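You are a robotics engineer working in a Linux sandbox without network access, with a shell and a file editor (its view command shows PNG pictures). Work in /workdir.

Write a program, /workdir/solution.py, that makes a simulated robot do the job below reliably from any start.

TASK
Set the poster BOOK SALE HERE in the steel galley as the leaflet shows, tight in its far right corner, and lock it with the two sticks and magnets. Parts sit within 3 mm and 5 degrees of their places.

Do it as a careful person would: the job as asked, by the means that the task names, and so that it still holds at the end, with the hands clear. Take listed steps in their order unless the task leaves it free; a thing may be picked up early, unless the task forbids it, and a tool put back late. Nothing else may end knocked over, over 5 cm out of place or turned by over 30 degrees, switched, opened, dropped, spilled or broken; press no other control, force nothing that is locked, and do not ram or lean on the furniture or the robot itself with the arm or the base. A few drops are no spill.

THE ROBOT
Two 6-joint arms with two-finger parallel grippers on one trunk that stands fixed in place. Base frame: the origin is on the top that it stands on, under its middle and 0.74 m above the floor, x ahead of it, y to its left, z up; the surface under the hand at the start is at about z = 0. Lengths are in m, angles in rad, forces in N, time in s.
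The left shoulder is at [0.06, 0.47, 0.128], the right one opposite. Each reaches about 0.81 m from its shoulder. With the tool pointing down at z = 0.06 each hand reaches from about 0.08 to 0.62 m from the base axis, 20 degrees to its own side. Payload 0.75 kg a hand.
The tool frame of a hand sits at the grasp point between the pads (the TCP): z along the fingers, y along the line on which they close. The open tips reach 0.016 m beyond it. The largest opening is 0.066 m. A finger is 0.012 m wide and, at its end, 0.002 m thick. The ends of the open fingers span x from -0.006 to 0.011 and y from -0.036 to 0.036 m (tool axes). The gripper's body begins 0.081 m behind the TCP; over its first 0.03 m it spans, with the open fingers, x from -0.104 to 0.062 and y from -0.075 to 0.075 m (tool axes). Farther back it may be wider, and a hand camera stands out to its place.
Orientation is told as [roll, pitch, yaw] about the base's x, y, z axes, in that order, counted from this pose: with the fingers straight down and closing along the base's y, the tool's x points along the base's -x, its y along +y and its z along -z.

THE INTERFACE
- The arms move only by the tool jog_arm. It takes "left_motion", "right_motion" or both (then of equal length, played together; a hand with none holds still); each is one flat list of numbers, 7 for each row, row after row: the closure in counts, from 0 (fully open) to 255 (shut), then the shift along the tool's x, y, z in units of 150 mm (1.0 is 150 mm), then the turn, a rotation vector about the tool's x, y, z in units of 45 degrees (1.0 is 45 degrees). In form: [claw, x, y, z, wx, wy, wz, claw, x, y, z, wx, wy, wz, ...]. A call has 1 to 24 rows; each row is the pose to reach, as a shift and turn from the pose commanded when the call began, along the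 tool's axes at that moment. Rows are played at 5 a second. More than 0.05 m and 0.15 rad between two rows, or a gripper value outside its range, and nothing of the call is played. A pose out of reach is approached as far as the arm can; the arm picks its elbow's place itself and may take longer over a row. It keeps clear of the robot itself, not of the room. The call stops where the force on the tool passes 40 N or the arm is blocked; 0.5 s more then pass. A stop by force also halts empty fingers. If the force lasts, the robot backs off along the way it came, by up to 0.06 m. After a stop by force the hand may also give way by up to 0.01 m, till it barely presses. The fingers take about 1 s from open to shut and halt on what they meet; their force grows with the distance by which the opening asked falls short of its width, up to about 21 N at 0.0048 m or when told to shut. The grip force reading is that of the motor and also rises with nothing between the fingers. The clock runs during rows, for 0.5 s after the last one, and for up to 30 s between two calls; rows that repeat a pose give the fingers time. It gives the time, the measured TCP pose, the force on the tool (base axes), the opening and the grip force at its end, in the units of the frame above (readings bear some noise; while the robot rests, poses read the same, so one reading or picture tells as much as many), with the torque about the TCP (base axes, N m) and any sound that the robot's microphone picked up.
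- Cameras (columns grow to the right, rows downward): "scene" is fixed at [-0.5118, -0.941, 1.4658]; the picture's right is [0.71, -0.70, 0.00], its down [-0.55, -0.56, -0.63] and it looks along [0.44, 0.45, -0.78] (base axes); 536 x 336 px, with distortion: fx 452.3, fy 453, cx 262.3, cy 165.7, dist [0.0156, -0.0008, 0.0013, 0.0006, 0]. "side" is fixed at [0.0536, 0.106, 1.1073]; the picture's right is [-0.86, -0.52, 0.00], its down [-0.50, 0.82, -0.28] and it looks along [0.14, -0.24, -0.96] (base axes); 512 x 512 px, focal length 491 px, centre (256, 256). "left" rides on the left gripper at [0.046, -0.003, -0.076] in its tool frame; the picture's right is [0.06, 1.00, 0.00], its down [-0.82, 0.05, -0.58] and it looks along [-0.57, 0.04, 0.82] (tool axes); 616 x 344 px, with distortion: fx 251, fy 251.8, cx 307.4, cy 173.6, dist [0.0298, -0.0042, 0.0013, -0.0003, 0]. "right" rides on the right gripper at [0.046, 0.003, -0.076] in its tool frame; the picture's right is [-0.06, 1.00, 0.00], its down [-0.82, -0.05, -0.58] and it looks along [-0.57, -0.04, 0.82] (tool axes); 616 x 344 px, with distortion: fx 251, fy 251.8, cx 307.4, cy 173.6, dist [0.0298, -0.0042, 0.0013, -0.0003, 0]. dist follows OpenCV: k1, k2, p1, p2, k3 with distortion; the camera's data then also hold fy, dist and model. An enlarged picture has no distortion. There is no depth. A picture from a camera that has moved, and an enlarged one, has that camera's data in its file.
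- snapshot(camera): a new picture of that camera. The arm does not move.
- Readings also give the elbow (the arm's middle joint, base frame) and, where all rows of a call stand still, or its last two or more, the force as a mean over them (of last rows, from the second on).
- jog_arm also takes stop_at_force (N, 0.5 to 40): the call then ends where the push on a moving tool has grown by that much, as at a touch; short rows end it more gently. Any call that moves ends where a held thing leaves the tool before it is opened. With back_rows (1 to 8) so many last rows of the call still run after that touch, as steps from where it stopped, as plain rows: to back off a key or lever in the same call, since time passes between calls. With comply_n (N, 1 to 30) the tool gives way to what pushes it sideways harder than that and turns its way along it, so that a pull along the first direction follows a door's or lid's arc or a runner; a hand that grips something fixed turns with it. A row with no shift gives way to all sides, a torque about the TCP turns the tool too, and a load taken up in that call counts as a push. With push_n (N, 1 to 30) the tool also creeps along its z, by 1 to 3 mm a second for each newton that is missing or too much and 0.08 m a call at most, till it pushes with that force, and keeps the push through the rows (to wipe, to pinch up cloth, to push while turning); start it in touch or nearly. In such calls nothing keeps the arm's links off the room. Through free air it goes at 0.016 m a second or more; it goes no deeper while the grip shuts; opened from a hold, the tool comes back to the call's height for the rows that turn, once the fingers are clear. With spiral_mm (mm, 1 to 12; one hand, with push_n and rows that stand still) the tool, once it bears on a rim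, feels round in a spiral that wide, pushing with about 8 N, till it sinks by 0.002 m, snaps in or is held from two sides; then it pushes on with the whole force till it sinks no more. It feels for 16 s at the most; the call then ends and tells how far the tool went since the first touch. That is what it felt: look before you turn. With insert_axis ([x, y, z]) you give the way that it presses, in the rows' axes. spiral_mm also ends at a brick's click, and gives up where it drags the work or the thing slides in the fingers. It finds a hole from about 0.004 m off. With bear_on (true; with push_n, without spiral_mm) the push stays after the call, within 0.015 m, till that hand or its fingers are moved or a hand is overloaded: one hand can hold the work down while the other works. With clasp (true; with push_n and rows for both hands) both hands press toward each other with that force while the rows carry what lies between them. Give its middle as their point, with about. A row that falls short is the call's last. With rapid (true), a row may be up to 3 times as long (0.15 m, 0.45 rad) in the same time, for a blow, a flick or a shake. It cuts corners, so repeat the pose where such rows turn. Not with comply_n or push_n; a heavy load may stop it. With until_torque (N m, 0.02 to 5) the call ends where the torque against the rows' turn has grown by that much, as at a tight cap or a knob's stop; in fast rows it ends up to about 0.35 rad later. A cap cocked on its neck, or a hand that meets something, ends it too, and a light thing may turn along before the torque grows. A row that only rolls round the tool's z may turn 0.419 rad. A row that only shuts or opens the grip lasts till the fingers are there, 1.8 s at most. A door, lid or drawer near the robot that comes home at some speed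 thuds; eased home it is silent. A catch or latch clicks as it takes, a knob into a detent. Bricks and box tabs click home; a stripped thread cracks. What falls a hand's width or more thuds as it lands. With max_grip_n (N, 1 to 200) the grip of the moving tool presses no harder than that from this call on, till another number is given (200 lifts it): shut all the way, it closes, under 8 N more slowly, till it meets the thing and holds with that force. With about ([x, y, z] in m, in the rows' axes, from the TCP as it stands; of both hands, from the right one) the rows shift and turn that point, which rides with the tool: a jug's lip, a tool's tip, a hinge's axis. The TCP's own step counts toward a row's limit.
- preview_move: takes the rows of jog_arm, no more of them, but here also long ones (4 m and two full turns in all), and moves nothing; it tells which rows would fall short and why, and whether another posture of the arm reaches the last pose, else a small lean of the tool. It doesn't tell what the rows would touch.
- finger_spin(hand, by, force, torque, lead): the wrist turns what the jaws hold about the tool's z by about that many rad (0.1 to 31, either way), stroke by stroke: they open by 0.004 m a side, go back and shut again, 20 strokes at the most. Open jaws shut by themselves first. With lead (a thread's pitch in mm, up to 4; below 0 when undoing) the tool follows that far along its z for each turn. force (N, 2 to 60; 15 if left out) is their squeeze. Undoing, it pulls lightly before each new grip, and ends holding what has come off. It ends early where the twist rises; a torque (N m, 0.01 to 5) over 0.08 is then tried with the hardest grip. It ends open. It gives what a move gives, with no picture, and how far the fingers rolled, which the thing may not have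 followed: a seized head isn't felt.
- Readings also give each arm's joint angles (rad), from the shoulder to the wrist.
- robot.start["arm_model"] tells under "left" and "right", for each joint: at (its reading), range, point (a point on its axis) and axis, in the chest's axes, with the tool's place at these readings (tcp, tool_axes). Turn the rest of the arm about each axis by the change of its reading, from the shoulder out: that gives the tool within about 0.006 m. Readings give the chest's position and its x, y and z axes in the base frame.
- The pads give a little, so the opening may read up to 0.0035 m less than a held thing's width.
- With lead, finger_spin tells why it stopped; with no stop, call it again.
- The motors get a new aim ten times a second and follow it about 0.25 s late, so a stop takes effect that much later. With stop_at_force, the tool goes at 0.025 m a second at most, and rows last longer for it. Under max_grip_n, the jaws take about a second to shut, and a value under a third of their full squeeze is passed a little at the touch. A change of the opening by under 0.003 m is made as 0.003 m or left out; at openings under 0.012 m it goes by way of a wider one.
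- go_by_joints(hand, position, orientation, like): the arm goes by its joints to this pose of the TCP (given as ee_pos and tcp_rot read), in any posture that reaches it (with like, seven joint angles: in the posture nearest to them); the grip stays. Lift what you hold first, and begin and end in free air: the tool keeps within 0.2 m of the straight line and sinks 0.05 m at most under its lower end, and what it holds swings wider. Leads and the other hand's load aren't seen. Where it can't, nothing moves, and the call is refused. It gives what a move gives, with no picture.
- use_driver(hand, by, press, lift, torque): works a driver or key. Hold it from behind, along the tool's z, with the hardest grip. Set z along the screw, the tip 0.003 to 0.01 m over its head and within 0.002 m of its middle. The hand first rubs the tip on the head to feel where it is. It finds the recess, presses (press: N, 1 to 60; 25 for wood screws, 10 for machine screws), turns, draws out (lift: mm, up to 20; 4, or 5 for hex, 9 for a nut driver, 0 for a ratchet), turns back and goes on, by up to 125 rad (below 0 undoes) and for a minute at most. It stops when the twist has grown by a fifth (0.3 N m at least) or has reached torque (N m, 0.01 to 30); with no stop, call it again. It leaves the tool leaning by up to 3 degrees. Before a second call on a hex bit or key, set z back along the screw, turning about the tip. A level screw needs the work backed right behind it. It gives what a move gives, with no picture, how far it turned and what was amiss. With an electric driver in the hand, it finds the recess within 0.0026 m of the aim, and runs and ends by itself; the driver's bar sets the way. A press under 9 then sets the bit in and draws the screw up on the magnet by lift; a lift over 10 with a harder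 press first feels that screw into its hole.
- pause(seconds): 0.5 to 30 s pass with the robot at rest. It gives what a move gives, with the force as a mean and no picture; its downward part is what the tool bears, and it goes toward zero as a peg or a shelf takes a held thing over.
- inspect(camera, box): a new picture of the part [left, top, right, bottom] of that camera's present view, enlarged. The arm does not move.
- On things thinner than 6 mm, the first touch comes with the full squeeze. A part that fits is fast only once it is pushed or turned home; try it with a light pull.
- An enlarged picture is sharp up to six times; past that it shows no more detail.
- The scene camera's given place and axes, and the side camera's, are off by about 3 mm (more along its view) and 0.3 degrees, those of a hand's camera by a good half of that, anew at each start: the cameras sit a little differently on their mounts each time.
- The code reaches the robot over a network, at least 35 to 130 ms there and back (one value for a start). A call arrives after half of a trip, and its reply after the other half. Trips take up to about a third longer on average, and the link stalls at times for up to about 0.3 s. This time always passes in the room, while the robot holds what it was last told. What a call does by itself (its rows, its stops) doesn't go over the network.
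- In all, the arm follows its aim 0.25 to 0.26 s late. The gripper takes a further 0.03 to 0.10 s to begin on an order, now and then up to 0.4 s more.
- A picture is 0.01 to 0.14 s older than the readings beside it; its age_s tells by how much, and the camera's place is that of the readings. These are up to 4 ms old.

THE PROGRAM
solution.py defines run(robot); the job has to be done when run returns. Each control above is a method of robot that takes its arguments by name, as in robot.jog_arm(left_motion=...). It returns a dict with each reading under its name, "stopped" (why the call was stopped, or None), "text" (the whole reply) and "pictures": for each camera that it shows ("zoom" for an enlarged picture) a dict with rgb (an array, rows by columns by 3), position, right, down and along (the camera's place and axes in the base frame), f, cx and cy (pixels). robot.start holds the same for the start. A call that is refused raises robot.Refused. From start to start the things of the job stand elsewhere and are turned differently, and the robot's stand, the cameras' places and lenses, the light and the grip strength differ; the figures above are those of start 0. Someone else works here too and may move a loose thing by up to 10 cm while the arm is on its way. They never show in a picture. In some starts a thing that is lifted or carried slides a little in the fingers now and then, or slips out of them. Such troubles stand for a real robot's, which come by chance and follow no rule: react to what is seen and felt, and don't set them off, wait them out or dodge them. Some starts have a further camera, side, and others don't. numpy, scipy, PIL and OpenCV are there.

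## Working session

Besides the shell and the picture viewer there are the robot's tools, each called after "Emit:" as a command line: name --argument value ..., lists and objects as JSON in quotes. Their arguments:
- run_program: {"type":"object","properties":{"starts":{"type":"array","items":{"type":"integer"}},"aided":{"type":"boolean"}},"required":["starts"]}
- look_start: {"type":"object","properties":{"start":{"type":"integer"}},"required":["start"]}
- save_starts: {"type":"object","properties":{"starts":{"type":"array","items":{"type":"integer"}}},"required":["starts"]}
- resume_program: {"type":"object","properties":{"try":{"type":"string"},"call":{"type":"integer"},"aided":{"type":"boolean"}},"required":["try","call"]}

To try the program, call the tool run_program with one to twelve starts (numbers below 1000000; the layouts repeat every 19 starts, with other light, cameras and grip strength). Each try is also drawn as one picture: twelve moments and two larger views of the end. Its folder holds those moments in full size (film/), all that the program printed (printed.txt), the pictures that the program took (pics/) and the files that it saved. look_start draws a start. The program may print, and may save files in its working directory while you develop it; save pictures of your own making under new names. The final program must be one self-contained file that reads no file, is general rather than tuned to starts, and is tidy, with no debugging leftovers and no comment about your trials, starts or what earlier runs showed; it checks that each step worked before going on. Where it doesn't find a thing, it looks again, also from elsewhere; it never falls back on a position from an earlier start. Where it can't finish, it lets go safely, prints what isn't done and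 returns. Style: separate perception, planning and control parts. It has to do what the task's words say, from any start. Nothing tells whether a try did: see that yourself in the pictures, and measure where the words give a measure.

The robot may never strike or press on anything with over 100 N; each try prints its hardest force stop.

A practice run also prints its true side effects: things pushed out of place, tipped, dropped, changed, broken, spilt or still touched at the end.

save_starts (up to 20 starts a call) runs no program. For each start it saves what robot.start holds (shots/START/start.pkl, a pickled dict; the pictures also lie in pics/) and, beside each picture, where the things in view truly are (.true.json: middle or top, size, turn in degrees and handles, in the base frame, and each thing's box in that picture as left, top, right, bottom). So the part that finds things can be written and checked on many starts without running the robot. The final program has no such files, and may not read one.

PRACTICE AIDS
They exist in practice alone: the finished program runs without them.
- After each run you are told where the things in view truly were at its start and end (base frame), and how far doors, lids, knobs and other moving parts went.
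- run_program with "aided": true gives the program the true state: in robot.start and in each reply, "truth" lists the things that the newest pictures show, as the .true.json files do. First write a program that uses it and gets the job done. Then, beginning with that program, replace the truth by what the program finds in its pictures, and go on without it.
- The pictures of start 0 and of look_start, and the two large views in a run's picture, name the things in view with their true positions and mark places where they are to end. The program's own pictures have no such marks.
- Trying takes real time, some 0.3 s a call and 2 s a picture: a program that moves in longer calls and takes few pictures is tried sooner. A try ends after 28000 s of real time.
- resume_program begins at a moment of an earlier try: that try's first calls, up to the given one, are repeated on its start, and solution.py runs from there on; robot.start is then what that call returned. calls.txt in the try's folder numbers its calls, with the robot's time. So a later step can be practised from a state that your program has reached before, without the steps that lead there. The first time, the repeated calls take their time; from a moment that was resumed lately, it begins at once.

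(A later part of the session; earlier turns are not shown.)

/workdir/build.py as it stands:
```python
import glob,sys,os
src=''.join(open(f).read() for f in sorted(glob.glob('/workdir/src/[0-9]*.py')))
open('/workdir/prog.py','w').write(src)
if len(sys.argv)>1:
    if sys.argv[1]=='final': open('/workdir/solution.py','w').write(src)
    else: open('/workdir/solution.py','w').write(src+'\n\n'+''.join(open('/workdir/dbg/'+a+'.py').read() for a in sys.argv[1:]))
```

```bash
cd /workdir && python build.py && awk 'length>120 {print FILENAME": "FNR": "length}' src/*.py; python -m pyflakes prog.py 2>&1 | head; cat src/6_planning.py
```

```text
src/6_planning.py: 193: 122
src/6_planning.py: 242: 121
src/7_control.py: 103: 121
python3.13: No module named pyflakes


# ======================================================================================
# Planning
# ======================================================================================

POSTER = ("BOOK", "SALE", "HERE")
FAR, RIGHT = EX, -EY  # in the galley's frame
HOVER = 48 * MM  # from how far above a grasp or a push the hand looks and comes down
MARGIN = 2.5 * MM  # the least room wanted beside a finger


@dataclass(eq=False)
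class Slot:
    """A part's place in the galley's frame, and the directions in which it has to lie tight."""
    name: str
    kind: str
    T: np.ndarray
    tight: tuple


def leaflet_steps():
    """The slots in the order in which the leaflet fills them."""
    slots = []

    def add(name, kind, x, y, yaw, tight=(FAR, RIGHT)):
        place = np.array([x * MM, y * MM, -SHAPES[kind].corners[:, 2].min()])
        slots.append(Slot(name, kind, planar(place, yaw * DEG), tight))

    for row, word in enumerate(POSTER):
        if row:
            add(f"the strip after {POSTER[row - 1]}", "strip", 4 - 50 * row, 60, 90)
        for i, letter in enumerate(word):
            add(f"letter {i + 1} ({letter}) of {word}", letter, -21 - 50 * row, 15 + 30 * i, -90)
    add("the foot stick", "foot stick", -152, 59, 90)
    add("the side stick", "side stick", -70, 130, 0)
    add("the foot magnet", "magnet", -173, 59, 90, (FAR,))
    add("the side magnet", "magnet", -70, 151, 0, (RIGHT,))
    return slots


def like_poses(kind, T):
    """The poses in which a part looks as it does at T."""
    return [T] if kind in GLYPHS and kind != "O" else [T, T @ planar((0, 0, 0), np.pi)]


def misfit(scene, slot, part):
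    """The part's offset from the slot, in the galley's axes."""
    T = inv(scene.galley.T) @ part.T
    return min((offset(T, place) for place in like_poses(slot.kind, slot.T)), key=lambda d: norm(d[3:]))


def occupants(scene, slots):
    """For each slot, the part that lies flat in it or a short push away from it."""
    found = {}
    for slot in slots:
        best = 24 * MM
        for part in scene.parts:
            if part.kind == slot.kind and part not in found.values():
                d = misfit(scene, slot, part)
                if norm(d[:2]) < best and abs(d[2]) < 3 * MM and norm(d[3:5]) < 8 * DEG and abs(d[5]) < 20 * DEG:
                    best, found[slot] = norm(d[:2]), part
    return found


def looseness(scene, slot, part, direction):
    """How far the part's hindmost corner has yet to go in that direction."""
    d = misfit(scene, slot, part)
    across = np.abs(np.cross(direction, EZ) @ slot.T[:3, :3]) @ part.shape.size
    return -d[:3] @ direction + abs(d[5]) * across / 4


def hindmost(slot, direction, filled):
    """The last of the filled slots in the line behind this one."""
    last = slot
    for other in filled:
        line = apply(inv(other.T), slot.T[:3, 3] + (other.T[:3, 3] - slot.T[:3, 3]) @ direction * direction)
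        in_line = (np.abs(line[:2]) < SHAPES[other.kind].size[:2] / 2).all()
        if in_line and (other.T[:3, 3] - last.T[:3, 3]) @ direction < 0:
            last = other
    return last


def intruders(scene, slot, filled):
    """The parts that lie in the galley where the hand needs room for the slot."""
    points = apply(scene.galley.T @ slot.T, SHAPES[slot.kind].core)
    return [part for part in scene.parts if part not in filled.values() and scene.in_galley(part.centre, 15 * MM)
            and distance_to(points, [part]) < 28 * MM]


def tool_pose(tip, yaw, lean):
    """The tool with its fingertips at tip, its camera looking toward yaw and its fingers leaning that way."""
    R = expm(yaw * EZ) @ expm(-lean * EY) @ TOOL_DOWN
    return frame(R, tip - R @ FINGERTIP)


def finger_points():
    points = []
    for z in np.r_[16:-14:-2.5, -14:-73:-8] * MM:
        ring = np.array([[np.interp(-z, -FINGER_RINGS[:, 0, 2], FINGER_RINGS[:, i, axis]) for axis in range(3)]
                         for i in (0, 1, 3, 2, 0)])
        for a, b in zip(ring, ring[1:]):
            count = int(np.ceil(norm(b - a) / (3 * MM if z > -14 * MM else 10 * MM)))
            points += list(np.linspace(a, b, count, endpoint=False))
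    return np.array(points)


FINGER_POINTS = finger_points()
HAND_POINTS = np.vstack([box_surface(box, 16 * MM) for box in HAND_BOXES])


def distance_to(points, bodies):
    """The least distance from the points to the bodies and the robot's columns, up to 30 mm."""
    least = 30 * MM
    low, high = points.min(0) - least, points.max(0) + least
    for body in bodies:
        corners = body.corners()
        if (corners.max(0) > low).all() and (corners.min(0) < high).all():
            least = min(least, body.distance(points[points[:, 2] < corners[:, 2].max() + 30 * MM]))
    for x, y, radius, height in COLUMNS:
        if (low[:2] - radius < (x, y)).all() and (high[:2] + radius > (x, y)).all():
            least = min(least, np.maximum(norm(points[:, :2] - (x, y), axis=1) - radius, points[:, 2] - height).min())
    return least


def shortfall(value, wanted):
    return (max(wanted - value, 0) / wanted) ** 2


def posture_cost(model, T):
    """Grows as the arm nears the end of its reach or of a joint's range; infinite beyond."""
    q = model.readings_for(T)
    if q is None:
        return np.inf
    stretch = model.stretch(model.pose(q))
    room = min((q - model.limits[:, 0]).min(), (model.limits[:, 1] - q).min(), q[4] - 0.15)
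    if stretch > 0.589 or room < 0.09:
        return np.inf
    return 2 * (max(stretch - 0.53, 0) / 0.05) ** 3 + 2 * shortfall(room, 0.3)


def cheapest(options, first_cost, complete):
    """The cheapest plan that the robot allows; complete gives an option's plan, at no less than its first cost."""
    queue = [(first_cost(option), i, option, None) for i, option in enumerate(options)]
    heapq.heapify(queue)
    while queue and queue[0][0] < 60:
        cost, i, option, plan = heapq.heappop(queue)
        if plan is None:
            plan = complete(option, cost)
            heapq.heappush(queue, (plan.cost, i, option, plan))
        elif plan.is_allowed():
            return plan
    return None


@dataclass
class Grasp:
    """A way to hold a part: the tool's pose in the part's frame, and the part's width between the pads."""
    T: np.ndarray
    width: float
    cost: float

    @property
    def lean(self):
        return np.arctan2(-self.T[2, 0], -self.T[2, 2])


def grasps_of(part):
    """Grasps from above; a bar is held off its middle, so that the camera sees both of its ends."""
    shape, centre = part.shape, 0.0
    if part.is_tumbled:
        yield from grasps_of_tumbled(part)
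        return
    if shape.letter:
        ways, height, shifts = [(0, 42 * MM, 0), (np.pi / 2, 30 * MM, 1.5)], 11 * MM, {0: 0, -6: 0.7, 6: 0.7}
    elif shape.is_bar:
        ways, height, shifts = [(0, shape.size[1], 0)], 8.5 * MM, {0: 0, -12: 0.7, 25: 2.5, 50: 4}
        centre = 35 * MM - shape.size[0] / 2
    else:
        ways, height, shifts = [(0, 8 * MM, 0)], 19 * MM, {0: 0}
    for (yaw, width, cost), flip, lean, shift in itertools.product(ways, (0, np.pi), range(-28, 46, 7), shifts):
        tip = (centre + shift * MM) * expm((yaw + flip) * EZ)[:, 0] + (shape.corners[:, 2].min() + height) * EZ
        yield Grasp(tool_pose(tip, yaw + flip, lean * DEG), width, cost + shifts[shift] + (lean / 28) ** 2)


def grasps_of_tumbled(part):
    """Grasps across a lying bar, or along the axis about which a block or magnet can be rolled."""
    level, box = frame(turn_toward(part.up, EZ)), part.shape.boxes[0]
    for axis, sign in itertools.product((1, 2) if part.shape.is_bar else (0, 1), (1, -1)):
        closing = sign * level[:3, axis]
        for lean in range(-35, 50, 7) if abs(closing[2]) < 0.1 else ():
            T = tool_pose(apply(level, box.mean(0)), np.arctan2(-closing[0], closing[1]), lean * DEG)
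            shift = (part.shape.size[0] / 2 - 35 * MM) * np.sign(T[0, 0]) * EX if part.shape.is_bar else 3 * MM * T[:3, 2]
            yield Grasp(inv(level) @ shifted(T, shift), box[1, axis] - box[0, axis], (lean / 28) ** 2)


class Planner:
    """Chooses the hand, the grasp, the push and the route that leave the most room."""

    def __init__(self, scene, arms):
        self.scene, self.arms = scene, arms
        self.failures = []  # true tool poses at which a step did not work

    def finger_room(self, T, gap, obstacles):
        return distance_to(apply(T, np.vstack(on_both_fingers(FINGER_POINTS, gap))), obstacles)

    def hand_cost(self, T, gap, obstacles):
        """Grows as the hand's body nears anything, or the fingertips the ground."""
        hand, tips = apply(T, HAND_POINTS), apply(T, np.vstack(on_both_fingers(FINGER_RINGS[0], gap)))
        room = min(distance_to(hand, obstacles), (hand[:, 2] - self.scene.level(hand)).min())
        above = (tips[:, 2] - self.scene.level(tips, 2 * MM)).min()
        return 16 * shortfall(room, 12 * MM) + 10 * shortfall(above, 3 * MM)

    def approach_cost(self, arm, hover):
        """Favours the hand that is there already, and what has not failed before."""
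        def apart(A, B):
            d = offset(A, B)
            return norm(d[:3]) / 0.1 + norm(d[3:]) / 0.4

        return 0.8 * min(apart(hover, arm.pose), 1) + sum(2 * np.exp(-apart(hover, T)) for T in self.failures)

    # ---- carrying

    def transfer(self, parts, slot):
        """The best way to bring one of the parts to the slot, or first to set one upright."""
        upright = [part for part in parts if not part.is_tumbled]
        if not upright:
            return self.righting(parts[0])
        tight = [self.scene.galley.T[:3, :3] @ direction for direction in slot.tight]
        return self._bring(upright, like_poses(slot.kind, self.scene.galley.T @ slot.T), tight, 5)

    def righting(self, part):
        """The best way to roll a block or magnet nearly a quarter turn, or to pick up a bar for a handover."""
        if part.shape.is_bar:
            return self._carry([part], [part.T], [])
        goals = [EZ] if part.up[2] > -0.9 else [EX, -EX, EY, -EY]
        turn = (84 if -0.9 < part.up[2] < -0.1 else 80) * DEG
        places = [T for goal in goals for T in self.free_spots(part, turn_toward(part.up, goal, turn) @ part.up)[:16]]
        return self._bring([part], places, [], 12)

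    def handover(self, giver, load):
        """The pose at which a hand offers a lying bar, rolled by 45 degrees, and the other's plan to take it upright."""
        taker, ways = self.arms[1 - self.arms.index(giver)], []
        for x, flip in itertools.product((0.24, 0.3), (0 * EX, EX, EY, EZ)):
            bar = Body(load.kind, frame(expm(giver.model.side * 44 * DEG * EX), (x, 0, 0.12)))
            offer = bar.T @ frame(expm(np.pi * flip)) @ inv(load.T)
            for grasp in grasps_of(bar):
                take = bar.T @ grasp.T
                if grasp.cost == 0 and offer[2, 2] < 0 and offer[:3, 0] @ take[:3, 0] < 0:
                    cost = posture_cost(giver.model, offer) + posture_cost(taker.model, take)
                    hover = take @ frame(p=-HOVER * EZ)
                    ways.append((offer, Transfer(taker, cost, hover, bar, grasp, grasp.width + 30 * MM, bar.T, [])))
        return min(ways, key=lambda way: way[1].cost)

    def _bring(self, parts, places, tight, fair_cost):
        """The best way to bring one of the parts to one of the places, at once or by way of a free spot."""
        best = self._carry(parts, places, tight)
        for spot in self.free_spots(parts[0])[:6] if best is None or best.cost > fair_cost else ():
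            onward = self._carry([Body(parts[0].kind, spot)], places, tight, parts)
            first = onward and self._carry(parts, like_poses(parts[0].kind, spot), [])
            if first:
                first.cost += onward.cost + 3
                best = first if best is None or first.cost < best.cost else best
                if first.cost < fair_cost + 4:
                    break
        return best

    def set_aside(self, part):
        """The best way to take a part out of the galley."""
        spots = [T for T in self.free_spots(part) if not self.scene.in_galley(T[:3, 3])]
        return self._carry([part], spots[:8], [])

    def free_spots(self, part, up=None):
        """Poses for the part with room around it, lying as now or with that side up; the most central first."""
        scene, spots = self.scene, []
        level = frame(turn_toward(part.up if up is None else up, EZ))
        corners = apply(level, part.shape.corners)
        around = box_surface(np.array([corners.min(0), corners.max(0)]), 10 * MM)
        yaws = (-90, 0, 90, 180) if part.shape.letter or part.is_tumbled else (90, 0)
        for x, y, yaw in itertools.product(np.arange(0.13, 0.46, 0.03), np.arange(-0.27, 0.28, 0.03), yaws):
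            T = planar((x, y, scene.level(np.array([x, y, 0])) - corners[:, 2].min()), yaw * DEG)
            points = apply(T, around)
            flat = np.ptp(np.r_[scene.level(points, 8 * MM), scene.level(points, -8 * MM)]) == 0
            clings = part.kind == "magnet" and scene.in_galley(T[:3, 3])
            if flat and not clings and distance_to(points, scene.obstacles(part)) > 28 * MM:
                spots.append((np.hypot(x - 0.27, y) + 0.04 * (yaw != -90), T @ level))
        chosen = []
        for _, T in sorted(spots, key=lambda spot: spot[0]):
            if all(norm(offset(T, other) * [10, 10, 0, 0, 0, 1]) > 0.8 for other in chosen):
                chosen.append(T)
        return chosen

    def _carry(self, parts, places, tight, absent=()):
        reach = {}

        def reach_cost(arm, grasp, T):
            key = (id(arm), id(grasp), id(T))
            if key not in reach:
                reach[key] = posture_cost(arm.model, shifted(T @ grasp.T, HOVER * EZ))
            return reach[key]

        def first_cost(option):
            arm, part, grasp, place = option
            if place[2, :3] @ grasp.T[:3, 2] > -0.55:
                return np.inf
            cost = grasp.cost + bool(tight) * (max(grasp.lean / DEG - 14, 0) / 8) ** 2 + reach_cost(arm, grasp, place)
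            if cost < np.inf:
                cost += reach_cost(arm, grasp, part.T)
            if cost < np.inf:
                cost += self.approach_cost(arm, self.above(part, grasp))
            return cost

        def complete(option, cost):
            arm, part, grasp, place = option
            pick = part.T @ grasp.T
            room = self.finger_room(pick, grasp.width + 10 * MM, self.scene.obstacles(part, *absent))
            gap = min(grasp.width + np.clip(5 * MM + room, 6 * MM, 24 * MM), FULL_GAP)
            cost += 20 * shortfall((5 * MM + room) / 2, 6 * MM)
            cost += self.hand_cost(pick, gap, self.scene.obstacles(*absent))
            landing = self.landing(part, grasp, place, tight)
            return Transfer(arm, cost + landing.cost, self.above(part, grasp), part, grasp, gap, place, tight)

        grasps = list(grasps_of(parts[0]))
        return cheapest(itertools.product(self.arms, parts, grasps, places), first_cost, complete)

    @staticmethod
    def above(part, grasp):
        return shifted(part.T @ grasp.T, HOVER * unit(part.T[:3, :3] @ part.up + EZ))

    def landing(self, part, grasp, place, tight):
        """How to set a held part down: slid home where no finger is in the way, else with room left for it."""
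        closing = (place @ grasp.T)[:3, 1]
        blocked = sum((d for d in tight if abs(d @ closing) > 0.7 and part.kind != "magnet"), np.zeros(3))
        slide = sum(tight, np.zeros(3)) - blocked
        gap, obstacles = max(grasp.width + 6 * MM, 15 * MM), self.scene.obstacles(part)
        rest, room = None, -np.inf
        for standoff in np.array([10, 12, 14, 16, 19]) * MM:
            trial = shifted(place, -standoff * blocked)
            more = self.finger_room(trial @ grasp.T, gap, obstacles)
            if room < MARGIN + 0.5 * MM and more > room + 0.4 * MM:
                rest, room = trial, more
        cost = 12 * shortfall(room, MARGIN) + self.hand_cost(rest @ grasp.T, gap, obstacles)
        clear = 3 * MM * (part.kind == "magnet")  # a magnet is kept off the steel till it is home
        home = shifted(rest @ grasp.T, 2 * MM * slide + clear * EZ)
        low = shifted(home, 4 * MM * EZ - (12 if part.shape.is_bar else 9) * MM * slide)
        return SimpleNamespace(rest=rest, slide=slide, gap=gap, cost=cost, home=home, low=low,
                               hover=shifted(low, 40 * MM * EZ))

    def landing_of(self, arm, load, plan):
        """The landing for the part as it now sits in the hand; where its place is ruled out, a free spot."""
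        grasp = Grasp(inv(load.T), plan.grasp.width, 0)

        def priced(place, tight):
            landing = self.landing(plan.part, grasp, place, tight)
            landing.cost += posture_cost(arm.model, landing.hover)
            return landing

        best = priced(plan.place, plan.tight)
        best.cost += 20 * plan.setbacks ** 2
        if best.cost > 25:
            spots = [T for spot in self.free_spots(plan.part)[:16] for T in like_poses(load.kind, spot)]
            best = min([best] + [priced(spot, []) for spot in spots], key=lambda landing: landing.cost)
        return best

    # ---- pushing

    def push(self, slot, direction, filled):
        """The best way to push a slot's part tight through the parts behind it; a magnet there is set anew."""
        last = hindmost(slot, direction, filled)
        if last.kind == "magnet":
            return self.transfer([filled[last]], last)
        part, galley, sideways = filled[last], self.scene.galley.T, np.cross(EZ, direction)
        depth, width = (np.abs(d @ last.T[:3, :3]) @ part.shape.size for d in (direction, sideways))
        aside = np.clip((slot.T[:3, 3] - last.T[:3, 3]) @ sideways, *np.array([-1, 1]) * max(width / 2 - 30 * MM, 0))
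        end = last.T[:3, 3] - depth / 2 * direction + (aside + misfit(self.scene, last, part)[:3] @ sideways) * sideways
        travel = (end - apply(inv(galley), part.corners())) @ direction
        height = (4.5 if part.shape.letter else 3.2) * MM
        end, forward = apply(galley, [*end[:2], height]), galley[:3, :3] @ direction
        start = end - (travel.max() + 7 * MM) * forward
        snug = galley[:3, :3] @ (sum(last.tight) @ sideways * sideways)
        widest = np.clip(width - 2 * abs(aside) - 14 * MM, 0, 60 * MM)

        def pose(tip, lean, gap):
            T = tool_pose(tip, np.arctan2(forward[1], forward[0]), lean * DEG)
            return shifted(T, 5 * MM * T[:3, 0] * [1, 1, 0] + 5 * MM * np.sin(lean * DEG) * EZ)

        def first_cost(option):
            arm, lean, gap = option
            hover = shifted(pose(start, lean, gap), HOVER * EZ)
            return (max(posture_cost(arm.model, hover), posture_cost(arm.model, pose(end, lean, gap)))
                    + ((lean - 27) / 15) ** 2 + 1 - gap / max(widest, MM) + self.approach_cost(arm, hover))

        def complete(option, cost):
            arm, lean, gap = option
            first, final = pose(start, lean, gap), pose(end + MM * snug, lean, gap)
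            moving = [filled[slot], part]
            room = min(self.finger_room(first, gap, self.scene.obstacles()),
                       self.finger_room(shifted(final, -4 * MM * forward), gap, self.scene.obstacles(*moving)))
            cost += 8 * shortfall(room, 3.5 * MM) + self.hand_cost(first, gap, self.scene.obstacles())
            return Push(arm, cost, shifted(first, HOVER * EZ), {each: filled[each] for each in (slot, last)},
                        forward, first, final, gap)

        gaps = {0.0} | {gap for gap in (widest, 0.6 * widest) if gap > 13 * MM}
        return cheapest(itertools.product(self.arms, range(22, 47, 4), gaps), first_cost, complete)

    # ---- looking and travelling

    def viewpoint(self, arm, point, height, yaw, lean):
        """A pose for a picture of the point, drawn toward the shoulder till it is in easy reach."""
        ahead = expm(yaw * EZ)[:, 0]
        tip = np.r_[point[:2], height] + (0.02 - height * np.tan(max(lean, 0))) * ahead
        inward = unit((arm.model.shoulder + 0.2 * EX - tip) * [1, 1, 0])
        for step in np.arange(0, 0.25, 0.02):
            T = tool_pose(tip + step * inward, yaw, lean)
            if posture_cost(arm.model, T) < 1 and distance_to(apply(T, HAND_POINTS), self.scene.obstacles()) > 25 * MM:
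                return T
        return None

    def inspection(self, point, attempt):
        """A close look down on the point, from another side at each attempt."""
        looks = []
        for arm, yaw, lean in itertools.product(self.arms, (0, 90, -90, 180), (-20, 0)):
            T = self.viewpoint(arm, point, 0.085, yaw * DEG, lean * DEG)
            if T is not None:
                astray = norm((apply(T, FINGERTIP) - point)[:2])
                looks.append(Look(arm, (astray / 0.03) ** 2 + lean / 40 + self.approach_cost(arm, T), T))
        return sorted(looks, key=lambda look: look.cost)[attempt % min(len(looks), 6)] if looks else None

    def route(self, arm, goal, load=None):
        """Poses from the arm's own to the goal, above the parts and around the leaflet and the mast."""
        model, obstacles = arm.model, self.scene.obstacles()
        points = np.vstack([HAND_POINTS[::3], *on_both_fingers(FINGER_RINGS.reshape(-1, 3), arm.gap)])
        if load:
            points = np.vstack([points, apply(load.T, load.shape.corners)])
        safe = max([part.corners()[:, 2].max() for part in self.scene.parts] + [0.034]) + 17 * MM

        def raised(T):
            return shifted(T, max(safe - apply(T, points)[:, 2].min(), 0) * EZ)

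        ends = [raised(arm.pose), raised(goal)]
        a, b = (model.readings_for(T) for T in ends)
        if a is None or b is None:
            return None
        rough = [model.true_pose(q) for q in np.linspace(a, b, 7)]
        steps = np.abs([offset(A, B) for A, B in zip(rough, rough[1:])])
        count = int(6 * max(norm(steps[:, :3], axis=1).max() / 0.04, norm(steps[:, 3:], axis=1).max() / 0.135)) + 1
        best = (-np.inf, None)
        for bend in np.array([0, -30, 30, -60, 60, -100, 100]) * MM:
            way = [raised(shifted(model.true_pose(a + share * (b - a)), bend * np.sin(np.pi * share) * EX))
                   for share in np.arange(1, count) / count]
            if all(model.readings_for(T) is not None for T in way):
                room = min([distance_to(apply(T, points), obstacles) for T in way] + [15 * MM])
                best = max(best, (room, [ends[0], *way, ends[1], goal]), key=lambda pair: pair[0])
                if room >= 15 * MM:
                    break
        return best[1]


@dataclass
class Look:
    arm: "Arm"
    cost: float
    hover: np.ndarray

    def is_allowed(self):
        return True


@dataclass
class Transfer(Look):
    part: Body
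    grasp: Grasp
    gap: float
    place: np.ndarray
    tight: list
    setbacks: int = 0

    def is_allowed(self):
        """Close to the robot's body, the robot itself is asked whether the hand can get to the part."""
        pick = self.part.T @ self.grasp.T
        points = np.vstack([HAND_POINTS, *on_both_fingers(FINGER_POINTS, FULL_GAP)])
        return distance_to(apply(pick, points), []) > 28 * MM or self.arm.can_descend(pick, self.hover, self.gap)

    @property
    def is_nudge(self):
        return norm(offset(self.part.T, self.place) * [1, 1, 1, 0.05, 0.05, 0.05]) < 10 * MM


@dataclass
class Push(Look):
    parts: dict
    direction: np.ndarray
    start: np.ndarray
    end: np.ndarray
    gap: float
```

```bash
cd /workdir && cat src/1_geometry.py src/3_shapes.py; cut -c1-150 src/2_glyphs.py
```

```text
"""Sets the poster BOOK SALE HERE in the galley and locks it with the sticks and magnets.

Perception fits models of the galley and the parts to the hand cameras' pictures. Planning picks
grasps, routes and pushes. Control drives the soft arms. The job ties them together: it looks, does
the first step of the leaflet that is not yet right, and looks again.

Poses are 4 x 4 matrices in the base frame; lengths are in m, tables of sizes in mm.
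"""
import heapq
import itertools
import re
from collections import Counter
from dataclasses import dataclass
from types import SimpleNamespace

import cv2
import numpy as np
from scipy.linalg import block_diag
from scipy.spatial.transform import Rotation

cv2.setNumThreads(1)

# ======================================================================================
# Geometry
# ======================================================================================

MM = 1e-3
DEG = np.pi / 180
EX, EY, EZ = np.eye(3)
TOOL_DOWN = np.diag([-1.0, 1.0, -1.0])
norm = np.linalg.norm


def expm(w):
    return cv2.Rodrigues(np.asarray(w, float))[0]


def logm(R):
    return Rotation.from_matrix(R).as_rotvec()


def unit(v):
    return v / np.maximum(norm(v, axis=-1, keepdims=True), 1e-12)


def orthonormal(R):
    u, _, v = np.linalg.svd(R)
    return u @ v


def frame(R=np.eye(3), p=(0, 0, 0)):
    T = np.eye(4)
    T[:3, :3], T[:3, 3] = R, p
    return T


def planar(p, yaw):
    return frame(expm(yaw * EZ), p)


def inv(T):
    return frame(T[:3, :3].T, -T[:3, :3].T @ T[:3, 3])


def apply(T, points):
    return np.asarray(points) @ T[:3, :3].T + T[:3, 3]


def shifted(T, shift):
    return frame(T[:3, :3], T[:3, 3] + shift)


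def moved(T, change):
    """T shifted by change[:3] and turned about its own origin by change[3:]."""
    return frame(expm(change[3:]) @ T[:3, :3], T[:3, 3] + change[:3])


def offset(A, B):
    """The change that moves B onto A."""
    return np.r_[A[:3, 3] - B[:3, 3], logm(A[:3, :3] @ B[:3, :3].T)]


def yaw_of(T):
    return np.arctan2(T[1, 0] - T[0, 1], T[0, 0] + T[1, 1])


def turn_about(axis, a, b):
    """The angle about the axis that turns a toward b."""
    return np.arctan2(np.linalg.det([axis, a, b]), a @ b - (a @ axis) * (b @ axis))


def turn_toward(a, b, angle=np.pi):
    """The least rotation that turns direction a onto b, or by that angle toward it."""
    axis = np.cross(a, b)
    return expm(min(np.arctan2(norm(axis), a @ b), angle) * (unit(axis) if norm(axis) > 1e-9 else EX))


def spread(xy, z, tilt, yaw):
    """Covariance of a pose, from standard deviations in mm and degrees."""
    return np.diag(np.array([xy * MM, xy * MM, z * MM, tilt * DEG, tilt * DEG, yaw * DEG]) ** 2)


def box_corners(box):
    return np.array(list(itertools.product(*np.transpose(box))))


def box_surface(box, step):
    ticks = [np.linspace(lo, hi, int(np.ceil((hi - lo) / step)) + 1) for lo, hi in np.transpose(box)]
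    points = np.array(list(itertools.product(*ticks)))
    return points[((points == box[0]) | (points == box[1])).any(1)]


class ArmModel:
    """An arm's kinematics, with what has been learnt of how its true pose differs from its readings."""

    JOINTS = [0, 1, 3, 4, 5, 6]

    def __init__(self, hand, start):
        model = start["arm_model"][hand]
        chest = frame(orthonormal(np.transpose(start["chest axes"])), start["chest position"])
        self.hand = hand
        self.side = 1 if hand == "left" else -1
        self.zero = np.array(model["at"])[self.JOINTS]
        self.limits = np.array(model["range"])[self.JOINTS]
        self.points = apply(chest, np.array(model["point"])[self.JOINTS])
        self.axes = unit(np.array(model["axis"])[self.JOINTS]) @ chest[:3, :3].T
        self.tool = chest @ frame(orthonormal(np.transpose(model["tool_axes"])), model["tcp"])
        self.wrist = apply(inv(self.tool), self.points[4])
        self.shoulder = self.points[1]
        self.errors = np.zeros(12)  # of each joint's reading: offsets, then gains
        self.local_fix = np.eye(4)  # what the latest picture added to that
        self.read_mount = self.mount = None  # the camera in the tool frame: as given, as measured
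        self.gains = np.ones(3)  # these take the colour cast out of that camera's pictures

    def chain(self, q):
        """The tool's pose, and each joint's axis and a point on it."""
        T, axes, points = np.eye(4), [], []
        for axis, point, angle in zip(self.axes, self.points, q - self.zero):
            axes.append(T[:3, :3] @ axis)
            points.append(apply(T, point))
            R = expm(axis * angle)
            T = T @ frame(R, point - R @ point)
        return T @ self.tool, np.array(axes), np.array(points)

    def pose(self, q):
        return self.chain(q)[0]

    def jacobian(self, q, point):
        _, axes, points = self.chain(q)
        return np.vstack([np.cross(axes, point - points).T, axes.T])

    def stretch(self, T):
        return norm(apply(T, self.wrist) - self.shoulder)

    def solve(self, T):
        """Joint angles for a pose, elbow up and wrist bent down; None if it is too far."""
        a, p = self.axes, self.points
        upper, fore = p[1] - p[2], p[4] - p[2]
        target = apply(T, self.wrist) - p[1]
        cosine = (upper @ upper + fore @ fore - target @ target) / (2 * norm(upper) * norm(fore))
        if abs(cosine) >= 1:
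            return None
        d = np.zeros(6)
        d[0] = turn_about(a[0], p[4] - p[1], target)
        bend = turn_about(a[2], upper, fore)
        d[2] = np.sign(bend) * np.arccos(cosine) - bend
        waist, elbow = expm(a[0] * d[0]), expm(a[2] * d[2])
        d[1] = turn_about(a[1], elbow @ fore - upper, waist.T @ target)
        rest = (waist @ expm(a[1] * d[1]) @ elbow).T @ T[:3, :3] @ self.tool[:3, :3].T
        d[4] = np.arccos(np.clip(a[3] @ rest @ a[5], -1, 1)) - turn_about(a[4], a[3], a[5])
        pitch = expm(a[4] * d[4])
        d[3] = turn_about(a[3], pitch @ a[5], rest @ a[5])
        d[5] = turn_about(a[5], a[4], (expm(a[3] * d[3]) @ pitch).T @ rest @ a[4])
        return (self.zero + d + np.pi) % (2 * np.pi) - np.pi

    def true_angles(self, q):
        return q + self.errors[:6] + self.errors[6:] * (q - self.zero)

    def true_pose(self, q):
        return self.local_fix @ self.pose(self.true_angles(q))

    def readings_for(self, T):
        """The joint readings at which the tool truly is at T, or None."""
        q = self.solve(inv(self.local_fix) @ T)
        if q is None:
            return None
        return self.zero + (q - self.zero - self.errors[:6]) / (1 + self.errors[6:])

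# Materials, and their shares of red, green and blue.
TABLE, BOARD, WOOD, INK, STEEL, BLUE, YELLOW, RED, BROWN = range(9)
CHROMA = np.array([[.388, .342, .270], [.280, .383, .337], [.405, .349, .246], [.330, .337, .333], [.313, .338, .349],
                   [.200, .317, .483], [.464, .395, .141], [.630, .195, .175], [.445, .311, .244]])
WOODINESS = np.float32([1, 0, -0.6])  # weights of red, green and blue that tell wood from ink

SKIN = 2.5 * MM


def glyph_rings(letter):
    return [np.array([p.split(",") for p in ring.split()], float) for ring in GLYPHS[letter].split("/")]


def paint(rings, cell, half):
    """Filled rings as a square picture of 2 half + 1 cells; rows run along y."""
    size = 4 * (2 * half + 1)
    image = np.zeros((size, size), np.uint8)
    cv2.fillPoly(image, [((ring / cell * 4 + size / 2 - 0.5) * 16).round().astype(np.int32) for ring in rings], 255,
                 shift=4)
    return cv2.resize(image, None, fx=0.25, fy=0.25, interpolation=cv2.INTER_AREA).astype(np.float32) / 255


class Shape:
    """A rigid thing made of boxes, with sample points along its edges.

    An edge sample is a point, the edge's direction and the normals of the two faces that meet there.
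    The core is a set of points that lie SKIN deep under the surface; ups are the directions that can
    point up while it rests on level ground.
    """

    def __init__(self, material, boxes, letter=None, has_edge=lambda point, axis: True, sole=None):
        self.material, self.letter = material, letter
        self.boxes = self.solids = np.array(boxes, float) * MM
        self.faces = [(box, material) for box in self.boxes]
        self.ups = np.vstack([np.eye(3), -np.eye(3)])
        edges = [e for box in self.boxes for e in self._box_edges(box) if has_edge(e[0] / MM, e[1])]
        relief = []
        if letter:
            top = self.boxes[0, 1, 2]
            relief = [e for ring in glyph_rings(letter) for e in self._relief_edges(ring * MM, top, top + 3 * MM)]
            self.solids = self.boxes + [[0, 0, 0], [0, 0, 3 * MM]]
            self.stencil = paint(glyph_rings(letter), 0.25, 80) > 0.5
        if sole:
            self.faces.append((np.array(sole) * MM, STEEL))
            self.solids = np.array([(self.faces[-1][0][0], self.boxes[0, 1]), *self.boxes[1:]])
        self.edges = np.array(edges + relief)
        self.is_ink = np.arange(len(self.edges)) >= len(edges)
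        self.corners = np.vstack([box_corners(box) for box in self.solids])
        self.size = np.ptp(self.corners, axis=0)
        self.core = np.vstack([box_surface(box + [[SKIN], [-SKIN]], 6 * MM) for box in self.solids
                               if (box[1] - box[0]).min() > 2 * SKIN] or [self.corners])
        self.is_bar = len(boxes) == 1 and 0.1 < self.size[0] < 0.2

    def inked(self, xy):
        column, row = np.clip(xy / (0.25 * MM) + 80.5, 0, 160).astype(int)
        return self.stencil[row, column]

    @staticmethod
    def _box_edges(box):
        for a in range(3):
            b, c = (a + 1) % 3, (a + 2) % 3
            count = max(2, int((box[1, a] - box[0, a]) / (3 * MM)))
            count = min(count, 12 + count // 3)
            for i, j, share in itertools.product((0, 1), (0, 1), (np.arange(count) + 0.8) / (count + 0.6)):
                point = box[0] + share * (box[1] - box[0])
                point[b], point[c] = box[i, b], box[j, c]
                yield point, np.eye(3)[a], (2 * i - 1) * np.eye(3)[b], (2 * j - 1) * np.eye(3)[c]

    @staticmethod
    def _relief_edges(ring, foot, top):
        ring = np.vstack([ring, ring[:1]])
        run = np.r_[0, np.cumsum(norm(np.diff(ring, axis=0), axis=1))]

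        def at(s):
            return np.array([np.interp(s % run[-1], run, ring[:, 0]), np.interp(s % run[-1], run, ring[:, 1]), 0])

        for s in np.arange(MM, run[-1], 2 * MM):
            along = at(s + MM) - at(s - MM)
            if norm(along) > 1.93 * MM:
                outward = np.cross(unit(along), EZ)
                yield at(s) + foot * EZ, unit(along), -EZ, outward
                yield at(s) + top * EZ, unit(along), EZ, outward


def bar(material, length, width, height):
    half = np.array([length, width, height]) / 2
    return Shape(material, [(-half, half)])


# Parts have their origin in their middle and z up; a letter's top is toward y, and the fingers close along y.
SHAPES = {letter: Shape(WOOD, [((-15, -21, -11.5), (15, 21, 8.5))], letter) for letter in GLYPHS}
SHAPES["strip"] = bar(BROWN, 120, 8, 16)
SHAPES["side stick"] = bar(BLUE, 140, 20, 16)
SHAPES["foot stick"] = bar(YELLOW, 118, 20, 16)
SHAPES["magnet"] = Shape(RED, [((-20, -11, -12), (20, 11, -2)), ((-14.5, -3.7, -2), (14.5, 3.7, 13.6))],
                         has_edge=lambda point, axis: abs(point[0]) > 15 or abs(point[1]) > 4 or point[2] > 0,
                         sole=((-20, -11, -14), (20, 11, -12)))
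SHAPES["magnet"].ups = unit(np.array([EZ, EY, -EY, EX, -EX, (0, 16, -7), (0, -16, -7)]))

# The galley has its origin on its floor in the far right corner, the board in the middle of its top.
WIDTH, DEPTH, WALL, WALL_HEIGHT = 192, 212, 4, 16
BOARD_Z, FLOOR_Z = 9 * MM, 13 * MM


def galley_has_edge(point, axis):
    if point[2] > 0.1:
        return True
    return point[2] > -0.1 and axis[2] == 0 and point[0] < 0.1 and -0.1 < point[1] < WIDTH + 0.1


GALLEY = Shape(STEEL, [((0, -WALL, 0), (WALL, WIDTH + WALL, WALL_HEIGHT)), ((-DEPTH, -WALL, 0), (0, 0, WALL_HEIGHT)),
                       ((-DEPTH, WIDTH, 0), (0, WIDTH + WALL, WALL_HEIGHT)),
                       ((-DEPTH, -WALL, -4), (WALL, WIDTH + WALL, 0))], has_edge=galley_has_edge)
CHOCKS = Shape(WOOD, [((x, y, -4), (x + dx, y + dy, 2)) for x, y, dx, dy in (
    (WALL, -WALL - 8, 8, 34), (WALL, WIDTH + WALL - 26, 8, 34), (WALL - 26, -WALL - 8, 26, 8),
    (WALL - 26, WIDTH + WALL, 26, 8), (-DEPTH - 8, -WALL - 8, 8, 34), (-DEPTH - 8, WIDTH + WALL - 26, 8, 34),
    (-DEPTH, -WALL - 8, 26, 8), (-DEPTH, WIDTH + WALL, 26, 8))])
BOARD_SHAPE = Shape(BOARD, [((-150, -421, -1), (150, 421, 0))], has_edge=lambda point, axis: point[2] > -0.1)
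BOARD_FROM_GALLEY = frame(p=np.array([-79, WIDTH / 2, -4]) * MM)
LEAFLET_GAP, LEAFLET_LEAN = 20 * MM, 30 * DEG  # how far behind the board a leaflet stands, and how it leans back

# The hand, in the tool frame. A finger is three convex pieces, with y counted outward from its pad.
FULL_GAP = 66 * MM
FINGERTIP = np.array([3.3, 0, 16]) * MM
FINGER_SECTIONS = [((-1.7, 8.4), (0, 1.6), 16), ((-18.6, 21), (4.3, 23.5), -33), ((-23, 22.5), (5, 24.5), -39),
                   ((-27, 30), (5.5, 25.5), -47), ((-27, 30), (6, 26), -55), ((-20, 22), (6, 26), -62),
                   ((-20, 22), (6, 26), -73)]
FINGER_RINGS = np.array([[(x, y, z) for x in xs for y in ys] for xs, ys, z in FINGER_SECTIONS]) * MM
HAND_BOXES = np.array([((-25, -75, -111), (31, 75, -73)), ((-110, -28, -160), (0, 28, -81)),
                       ((30, -14, -100), (62, 14, -66)), ((-45, -45, -220), (45, 45, -111))]) * MM

# The robot's own fixed parts, as upright cylinders: x, y, radius, height.
COLUMNS = np.array([(0, 0, 47, 90), (0, 0, 28, 1200), (60, 470, 110, 30), (60, -470, 110, 30),
                    (60, 470, 92, 260), (60, -470, 92, 260)]) * MM


def on_both_fingers(points, gap):
    return [(points + gap / 2 * EY) * [1, side, 1] for side in (1, -1)]


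class Body:
    """A shape at a pose; cov is that pose's covariance."""

    def __init__(self, kind, T, cov=None, shape=None):
        self.kind, self.T, self.cov = kind, T, cov
        self.shape = shape or SHAPES[kind]
        self.score = 0.0  # the share of its edges that the latest picture showed where expected
        self.belief = 0.0  # the evidence for this pose against one that looks much the same
        self.sharpest = 0.0  # the sharpness of the best picture that has shown it

    @property
    def centre(self):
        return self.T[:3, 3]

    def corners(self):
        return apply(self.T, self.shape.corners)

    def distance(self, points):
        """The least distance from the points to the body, the galley's floor aside; below zero inside it."""
        local, least = apply(inv(self.T), points), np.inf
        for box in self.shape.solids[self.shape.solids[:, 1, 2] > 0 if self.kind == "galley" else ...]:
            beyond = np.maximum(box[0] - local, local - box[1])
            least = (norm(np.maximum(beyond, 0), axis=1) + np.minimum(beyond.max(1), 0)).min(initial=least)
        return least

    @property
    def up(self):
        """Of the shape's directions that can point up, the one that most nearly does."""
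        return self.shape.ups[(self.shape.ups @ self.T[2, :3]).argmax()]

    @property
    def is_tumbled(self):
        return self.up[2] < 0.9

    def squared(self):
        """The pose turned the least so that the body rests on one of its faces."""
        return frame(turn_toward(self.T[:3, :3] @ self.up, EZ) @ self.T[:3, :3], self.centre)

    def adopt(self, other):
        self.T, self.cov, self.score = other.T, other.cov, other.score


# ======================================================================================
# Models of the things and of the hand
# ======================================================================================

# The raised letters seen from above, mirrored as type is: outline, then holes, as x,y in mm.
GLYPHS = {
    "A": "-7.4,-18.4 -5.0,-9.2 4.9,-9.2 7.3,-18.4 12.4,-18.4 2.9,18.4 -3.1,18.4 -12.4,-18.4 / -3.5,-3.0 "
         "-0.1,11.0 3.4,-3.0",
    "B": "-8.6,-16.4 -6.2,-17.6 -3.2,-18.4 7.0,-18.4 11.4,-18.2 12.2,-18.0 12.4,-3.8 12.2,18.2 9.8,18.4 "
         "0.8,18.4 -3.8,18.0 -7.4,16.6 -9.4,14.4 -10.6,10.8 -10.4,6.6 -9.4,4.0 -7.0,1.4 -7.0,0.8 -9.2,-0.6 "
         "-10.8,-2.2 -12.2,-5.8 -12.4,-9.0 -12.0,-11.0 -11.0,-13.6 / -4.2,5.0 -5.0,6.8 -5.0,9.2 -4.4,11.0 "
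         "-3.4,12.0 -0.2,13.0 5.6,12.8 6.2,12.2 6.6,11.0 6.6,4.2 6.0,3.6 -1.0,3.6 -2.6,4.0 / -6.4,-9.6 "
         "-6.8,-6.6 -5.8,-4.2 -4.8,-3.0 -2.2,-2.0 5.0,-2.2 6.4,-3.6 6.8,-8.2 6.6,-12.2 6.4,-12.6 3.4,-13.0 "
         "-2.6,-12.8 -5.2,-11.6",
    "E": "12.4,-18.4 12.4,18.4 -11.4,18.4 -11.4,12.6 6.1,12.6 6.1,3.1 -10.1,3.1 -10.1,-2.6 6.1,-2.6 6.1,-12.6 "
         "-12.3,-12.6 -12.3,-18.4",
    "F": "12.3,18.4 -12.3,18.4 -12.3,12.6 5.4,12.6 5.4,1.2 -11.7,1.2 -11.7,-4.7 5.4,-4.7 5.4,-18.4 12.3,-18.4",
    "H": "12.4,18.4 6.4,18.4 6.4,3.8 -6.4,3.8 -6.4,18.4 -12.4,18.4 -12.4,-18.4 -6.4,-18.4 -6.4,-2.6 6.4,-2.6 "
         "6.4,-18.4 12.4,-18.4",
    "K": "-5.8,-18.4 3.6,-2.0 7.0,-5.2 7.0,-18.4 12.4,-18.4 12.4,18.4 7.0,18.4 7.0,2.0 -5.1,18.4 -11.4,18.4 "
         "-0.4,2.8 -12.2,-18.4",
    "L": "12.4,-18.4 12.4,18.4 5.5,18.4 5.5,-12.5 -12.3,-12.5 -12.3,-18.4",
    "O": "1.6,-18.4 4.0,-17.8 6.4,-16.4 8.2,-14.8 10.0,-12.0 11.2,-9.2 12.2,-3.2 12.4,2.2 11.0,9.4 9.8,12.2 "
         "8.2,14.8 6.4,16.4 4.0,17.8 1.2,18.4 -1.6,18.4 -4.0,17.8 -6.4,16.4 -8.2,14.8 -10.0,12.0 -11.2,9.2 "
         "-12.2,3.2 -12.4,-2.2 -11.0,-9.4 -9.8,-12.2 -8.2,-14.8 -6.4,-16.4 -4.0,-17.8 -1.2,-18.4 / -0.6,-12.6 "
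         "-3.4,-11.6 -5.8,-8.6 -7.0,-4.2 -7.4,0.8 -6.6,6.6 -5.0,10.0 -3.8,11.2 -2.0,12.2 0.6,12.6 3.4,11.6 "
         "5.8,8.6 7.0,4.2 7.4,-0.8 6.6,-6.6 5.0,-10.0 3.8,-11.2 2.0,-12.2",
    "P": "12.0,-18.6 12.4,-17.6 12.4,18.0 11.4,18.4 -2.0,18.4 -4.8,18.0 -7.0,17.2 -8.8,16.0 -10.0,14.6 "
         "-11.4,12.4 -12.2,9.6 -12.4,5.6 -12.0,3.4 -10.4,-0.8 -8.0,-3.4 -4.6,-5.2 -2.4,-5.6 5.6,-5.6 6.0,-6.2 "
         "6.2,-18.2 7.6,-18.6 / -4.8,2.4 -6.0,4.8 -6.0,7.8 -5.6,9.4 -4.4,11.2 -2.8,12.0 -0.4,12.6 4.6,12.4 "
         "6.0,12.0 6.2,2.6 5.2,1.0 3.2,0.4 -1.2,0.4 -3.0,1.0",
    "R": "12.0,18.0 7.6,18.4 -2.2,18.2 -6.0,17.2 -7.4,16.4 -10.0,13.0 -10.8,10.4 -11.0,6.4 -10.6,4.0 -8.8,-0.2 "
         "-5.8,-2.8 -5.6,-4.0 -11.8,-17.8 -9.6,-18.2 -6.4,-18.2 -0.0,-4.8 0.4,-4.4 6.4,-4.2 6.8,-5.6 7.0,-17.8 "
         "8.0,-18.4 12.2,-18.0 12.2,16.4 / -4.4,3.0 -5.4,4.8 -5.6,7.4 -5.0,10.2 -3.8,11.6 -2.8,12.4 -1.2,12.8 "
         "3.6,12.8 6.6,12.2 7.0,5.4 6.8,2.8 6.2,1.6 3.8,1.4 -1.8,1.4 -3.6,2.2",
    "S": "-1.6,-18.4 4.4,-18.0 8.0,-16.2 9.6,-14.8 11.4,-11.8 12.2,-8.8 7.0,-7.6 6.6,-8.2 6.0,-9.8 4.2,-11.8 "
         "2.6,-12.6 0.2,-13.0 -2.0,-12.8 -3.8,-12.4 -5.0,-11.6 -6.2,-10.2 -6.4,-7.0 -6.2,-6.0 -5.0,-4.6 "
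         "-2.8,-3.2 4.2,-1.2 7.6,0.4 9.4,2.4 10.8,5.6 10.8,11.0 9.0,14.8 7.2,16.6 5.8,17.4 3.2,18.2 0.4,18.4 "
         "-4.4,18.0 -6.4,17.4 -8.0,16.4 -10.0,14.4 -11.6,10.2 -11.4,9.6 -6.2,8.8 -5.4,10.6 -4.2,12.0 -1.4,13.2 "
         "2.2,12.8 3.4,12.2 4.8,10.6 4.8,7.4 3.6,5.6 1.4,4.2 -5.8,2.2 -9.0,0.4 -10.8,-1.6 -12.2,-5.0 "
         "-12.2,-10.0 -11.4,-12.8 -10.4,-14.6 -9.0,-15.8 -7.0,-17.2 -4.4,-18.0",
}
```

```bash
cd /workdir && cat src/7_control.py
```

```text
# ======================================================================================
# Control
# ======================================================================================

class Interrupted(Exception):
    """A move was stopped, or cannot be made."""


def closure(gap):
    return int(round(255 * np.clip(1 - gap / FULL_GAP, 0, 1)))


class JointLag:
    """How far each soft joint rests from its command: it sags, and friction holds it back. Learns as the arm moves."""

    STIFFNESS = np.array([140, 115, 190, 40, 70, 19])  # N m per rad

    def __init__(self):
        # Per joint, in mrad: sag per m of gravity's lever, friction, friction per m of that lever, a constant.
        self.weights = np.array([[0, 3.2, 0, 0], [34.8, 7, 19.5, 0], [16.3, 0, 22, 0], [120, 2.8, 0, 0],
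                                 [60, 4.5, 0, 0], [0, 4, 0, 0]]) * 1e-3
        doubt = np.array([[0, 1, 0, 0.5], [4, 2, 4, 2], [3, 2, 4, 2], [60, 1, 30, 1], [60, 1, 30, 1], [0, 1, 0, 1]])
        self.covs = np.array([np.diag((row * 1e-3) ** 2) for row in doubt])

    @staticmethod
    def _terms(model, q, directions):
        T, axes, points = model.chain(q)
        levers = np.array([(np.cross(mass - points, -EZ) * axes).sum(1) for mass in (points[2], points[4], T[:3, 3])])
        levers[0, 2:] = 0
        lever = np.array([0.3, 1, 0.3]) @ levers
        return np.c_[lever, -directions, -directions * np.abs(lever), np.ones(6)]

    def command(self, model, q, directions, force):
        """The pose to command for the joints to come to q in these directions, pushing with that force."""
        lag = (self._terms(model, q, directions) * self.weights).sum(1)
        torques = model.jacobian(q, apply(model.pose(q), FINGERTIP))[:3].T @ force
        return model.pose(q - lag + torques / self.STIFFNESS)

    def learn(self, model, q, directions, miss):
        terms = self._terms(model, q, directions)
        for j in np.flatnonzero((np.abs(directions) == 1) & (np.abs(miss) < 0.02)):
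            cov = self.covs[j] + np.diag([0, 1e-8, 1e-8, 2e-8])
            gain = cov @ terms[j] / (terms[j] @ cov @ terms[j] + 0.002 ** 2)
            self.weights[j] += gain * miss[j]
            self.covs[j] = cov - np.outer(gain, terms[j] @ cov)


class Arm:
    """Moves one arm to true poses and takes pictures with its camera."""

    ROW_SHIFT, ROW_TURN, ROWS_PER_CALL = 0.048, 0.145, 24

    def __init__(self, robot, hand):
        self.robot, self.hand = robot, hand
        self.model, self.lag = ArmModel(hand, robot.start), JointLag()
        self._read(robot.start)
        camera = camera_pose(robot.start["pictures"][hand])
        self.model.read_mount = self.model.mount = inv(self.model.pose(self.q)) @ camera
        self.command, self.directions, self.claw = None, np.zeros(6), 0

    @property
    def pose(self):
        return self.model.true_pose(self.q)

    def _read(self, reply):
        R = Rotation.from_euler("xyz", reply[f"{self.hand}_tcp_rot"]).as_matrix() @ TOOL_DOWN
        q = self.model.solve(frame(R, reply[f"{self.hand}_ee_pos"]))
        self.q = np.array(reply[f"{self.hand}_joint angles"])[ArmModel.JOINTS] if q is None else q
        self.gap = reply[f"{self.hand}_finger_gap"]

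    def shoot(self):
        picture = self.robot.snapshot(camera=self.hand)["pictures"][self.hand]
        q = self.model.solve(camera_pose(picture) @ inv(self.model.read_mount))
        self.q = self.q if q is None else q
        return Shot(picture, self.model, self.q, self.gap)

    def _motion(self, commands, claws):
        steps = [inv(self.command) @ T for T in commands]
        rows = [[claw, *step[:3, 3] / 0.15, *logm(step[:3, :3]) / (45 * DEG)] for claw, step in zip(claws, steps)]
        return {f"{self.hand}_motion": np.ravel(rows).round(6).tolist()}

    def _play(self, commands):
        """Plays commanded poses as rows, with more rows between them where they lie too far apart."""
        poses = [self.command]
        for T in commands:
            last, d = poses[-1], offset(T, poses[-1])
            count = int(max(norm(d[:3]) / self.ROW_SHIFT, norm(d[3:]) / self.ROW_TURN)) + 1
            poses += [moved(last, d * (i + 1) / count) for i in range(count)]
        for batch in np.array_split(poses[1:], -(-(len(poses) - 1) // self.ROWS_PER_CALL)):
            try:
                reply = self.robot.jog_arm(**self._motion(batch, [self.claw] * len(batch)))
            except self.robot.Refused as refusal:
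                raise Interrupted(str(refusal)) from refusal
            self._read(reply)
            self.command = frame(orthonormal(batch[-1][:3, :3]), batch[-1][:3, 3])
            if reply["stopped"] or "out of reach" in reply["text"]:
                self.command = None
                raise Interrupted(reply["stopped"] or "a move fell short")

    def can_descend(self, T, hover, gap):
        """Whether the robot would let the hand come down from hover to T, with a little to spare toward the shoulder."""
        spare = 3 * MM * unit((self.model.shoulder - T[:3, 3]) * [1, 1, 0])
        angles = [self.model.readings_for(shifted(pose, spare)) for pose in (hover, T)]
        if any(q is None for q in angles):
            return False
        way = [*np.linspace(self.q, angles[0], 7)[1:], angles[1]]
        commands = [self.lag.command(self.model, q, np.zeros(6), np.zeros(3)) for q in way]
        try:
            reply = self.robot.preview_move(**self._motion(commands, [0] * 6 + [closure(gap)]))
        except self.robot.Refused:
            return True
        return not {"6", "7"} & set(re.findall(r"\d+", reply["text"].split("(")[0]))

    def take_command(self):
        """Makes the commanded pose known: rises into free air, then goes there by the joints."""
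        self.directions = np.zeros(6)
        here = self.model.pose(self.q)
        rise = max(0.075 - self.pose[2, 3], 0)
        if rise > 5 * MM:
            self.command = here
            try:
                self._play([shifted(here, (rise + 10 * MM) * EZ)])
            except Interrupted:
                pass
        target = self.lag.command(self.model, self.q, self.directions, np.zeros(3))
        angles = Rotation.from_matrix(target[:3, :3] @ TOOL_DOWN).as_euler("xyz")
        self.command = None
        try:
            reply = self.robot.go_by_joints(hand=self.hand, position=target[:3, 3].tolist(),
                                            orientation=angles.tolist(), like=np.insert(self.q, 2, 0).tolist())
        except self.robot.Refused as refusal:
            raise Interrupted(str(refusal)) from refusal
        self._read(reply)
        self.command = target

    def grip(self, gap):
        self.claw = closure(gap)
        self._play([self.command])

    def follow(self, poses, gap=None, force=None, pace=0.042):
        """Moves along straight lines through the poses, pace a row; with a force, it ends in touch and presses."""
        if gap is not None:
            self.claw = closure(gap)
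        model, none = self.model, np.zeros(3)
        way = [self.pose]
        for T in poses:
            last, d = way[-1], offset(T, way[-1])
            count = int(np.ceil(max(norm(d[:3]) / pace, norm(d[3:]) / 0.14) - 0.02))
            way += [moved(last, d * (i + 1) / count) for i in range(count)]
        if len(way) > 1 and norm(offset(way[-1], way[-2]) * [1, 1, 1, 0.3, 0.3, 0.3]) > 12 * MM:
            way.insert(-1, moved(way[-2], 0.75 * offset(way[-1], way[-2])))
        angles = [self.q] + [model.readings_for(T) for T in way[1:]]
        if any(q is None for q in angles):
            raise Interrupted("out of reach")
        commands, directions = [self.command], np.zeros(6)
        for before, q in zip(angles, angles[1:]):
            directions = np.clip((q - before) / 0.002, -1, 1)
            preload = self.lag.command(model, before, directions, none)
            if norm(offset(preload, commands[-1])[:3]) > 5 * MM:
                commands.append(preload)
            commands.append(self.lag.command(model, q, directions, none))
        commands.append(self.lag.command(model, angles[-1], directions, none if force is None else force))
        if force is not None:
            commands.append(commands[-1])
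        commands.append(self.lag.command(model, angles[-1], np.zeros(6), none))
        self._play(commands[1:])
        if force is None and norm(self.miss(way[-1])) < 6 * MM:
            self.lag.learn(model, self.q, directions, self.q - angles[-1])

    def miss(self, T):
        """How far the fingertips are from where they would be at T."""
        return apply(self.pose, FINGERTIP) - apply(T, FINGERTIP)

    def reach(self, T, tolerance, gap=None):
        """Goes straight to a pose and corrects till the fingertips are within the tolerance, or nearly."""
        for attempt in range(4):
            self.follow([T], gap)
            miss = norm(self.miss(T))
            if (miss < tolerance and norm(offset(T, self.pose)[3:]) < DEG) or (attempt and miss > 6 * MM):
                break
        if miss > tolerance + 3 * MM:
            raise Interrupted("something is in the hand's way")

    def descend(self, T, hover, gap=None):
        """Comes down from above, lining up first where the fingers are still clear of everything."""
        self.reach(moved(T, 0.5 * offset(hover, T)), 2.5 * MM, gap)
        self.reach(T, 1.5 * MM)
```

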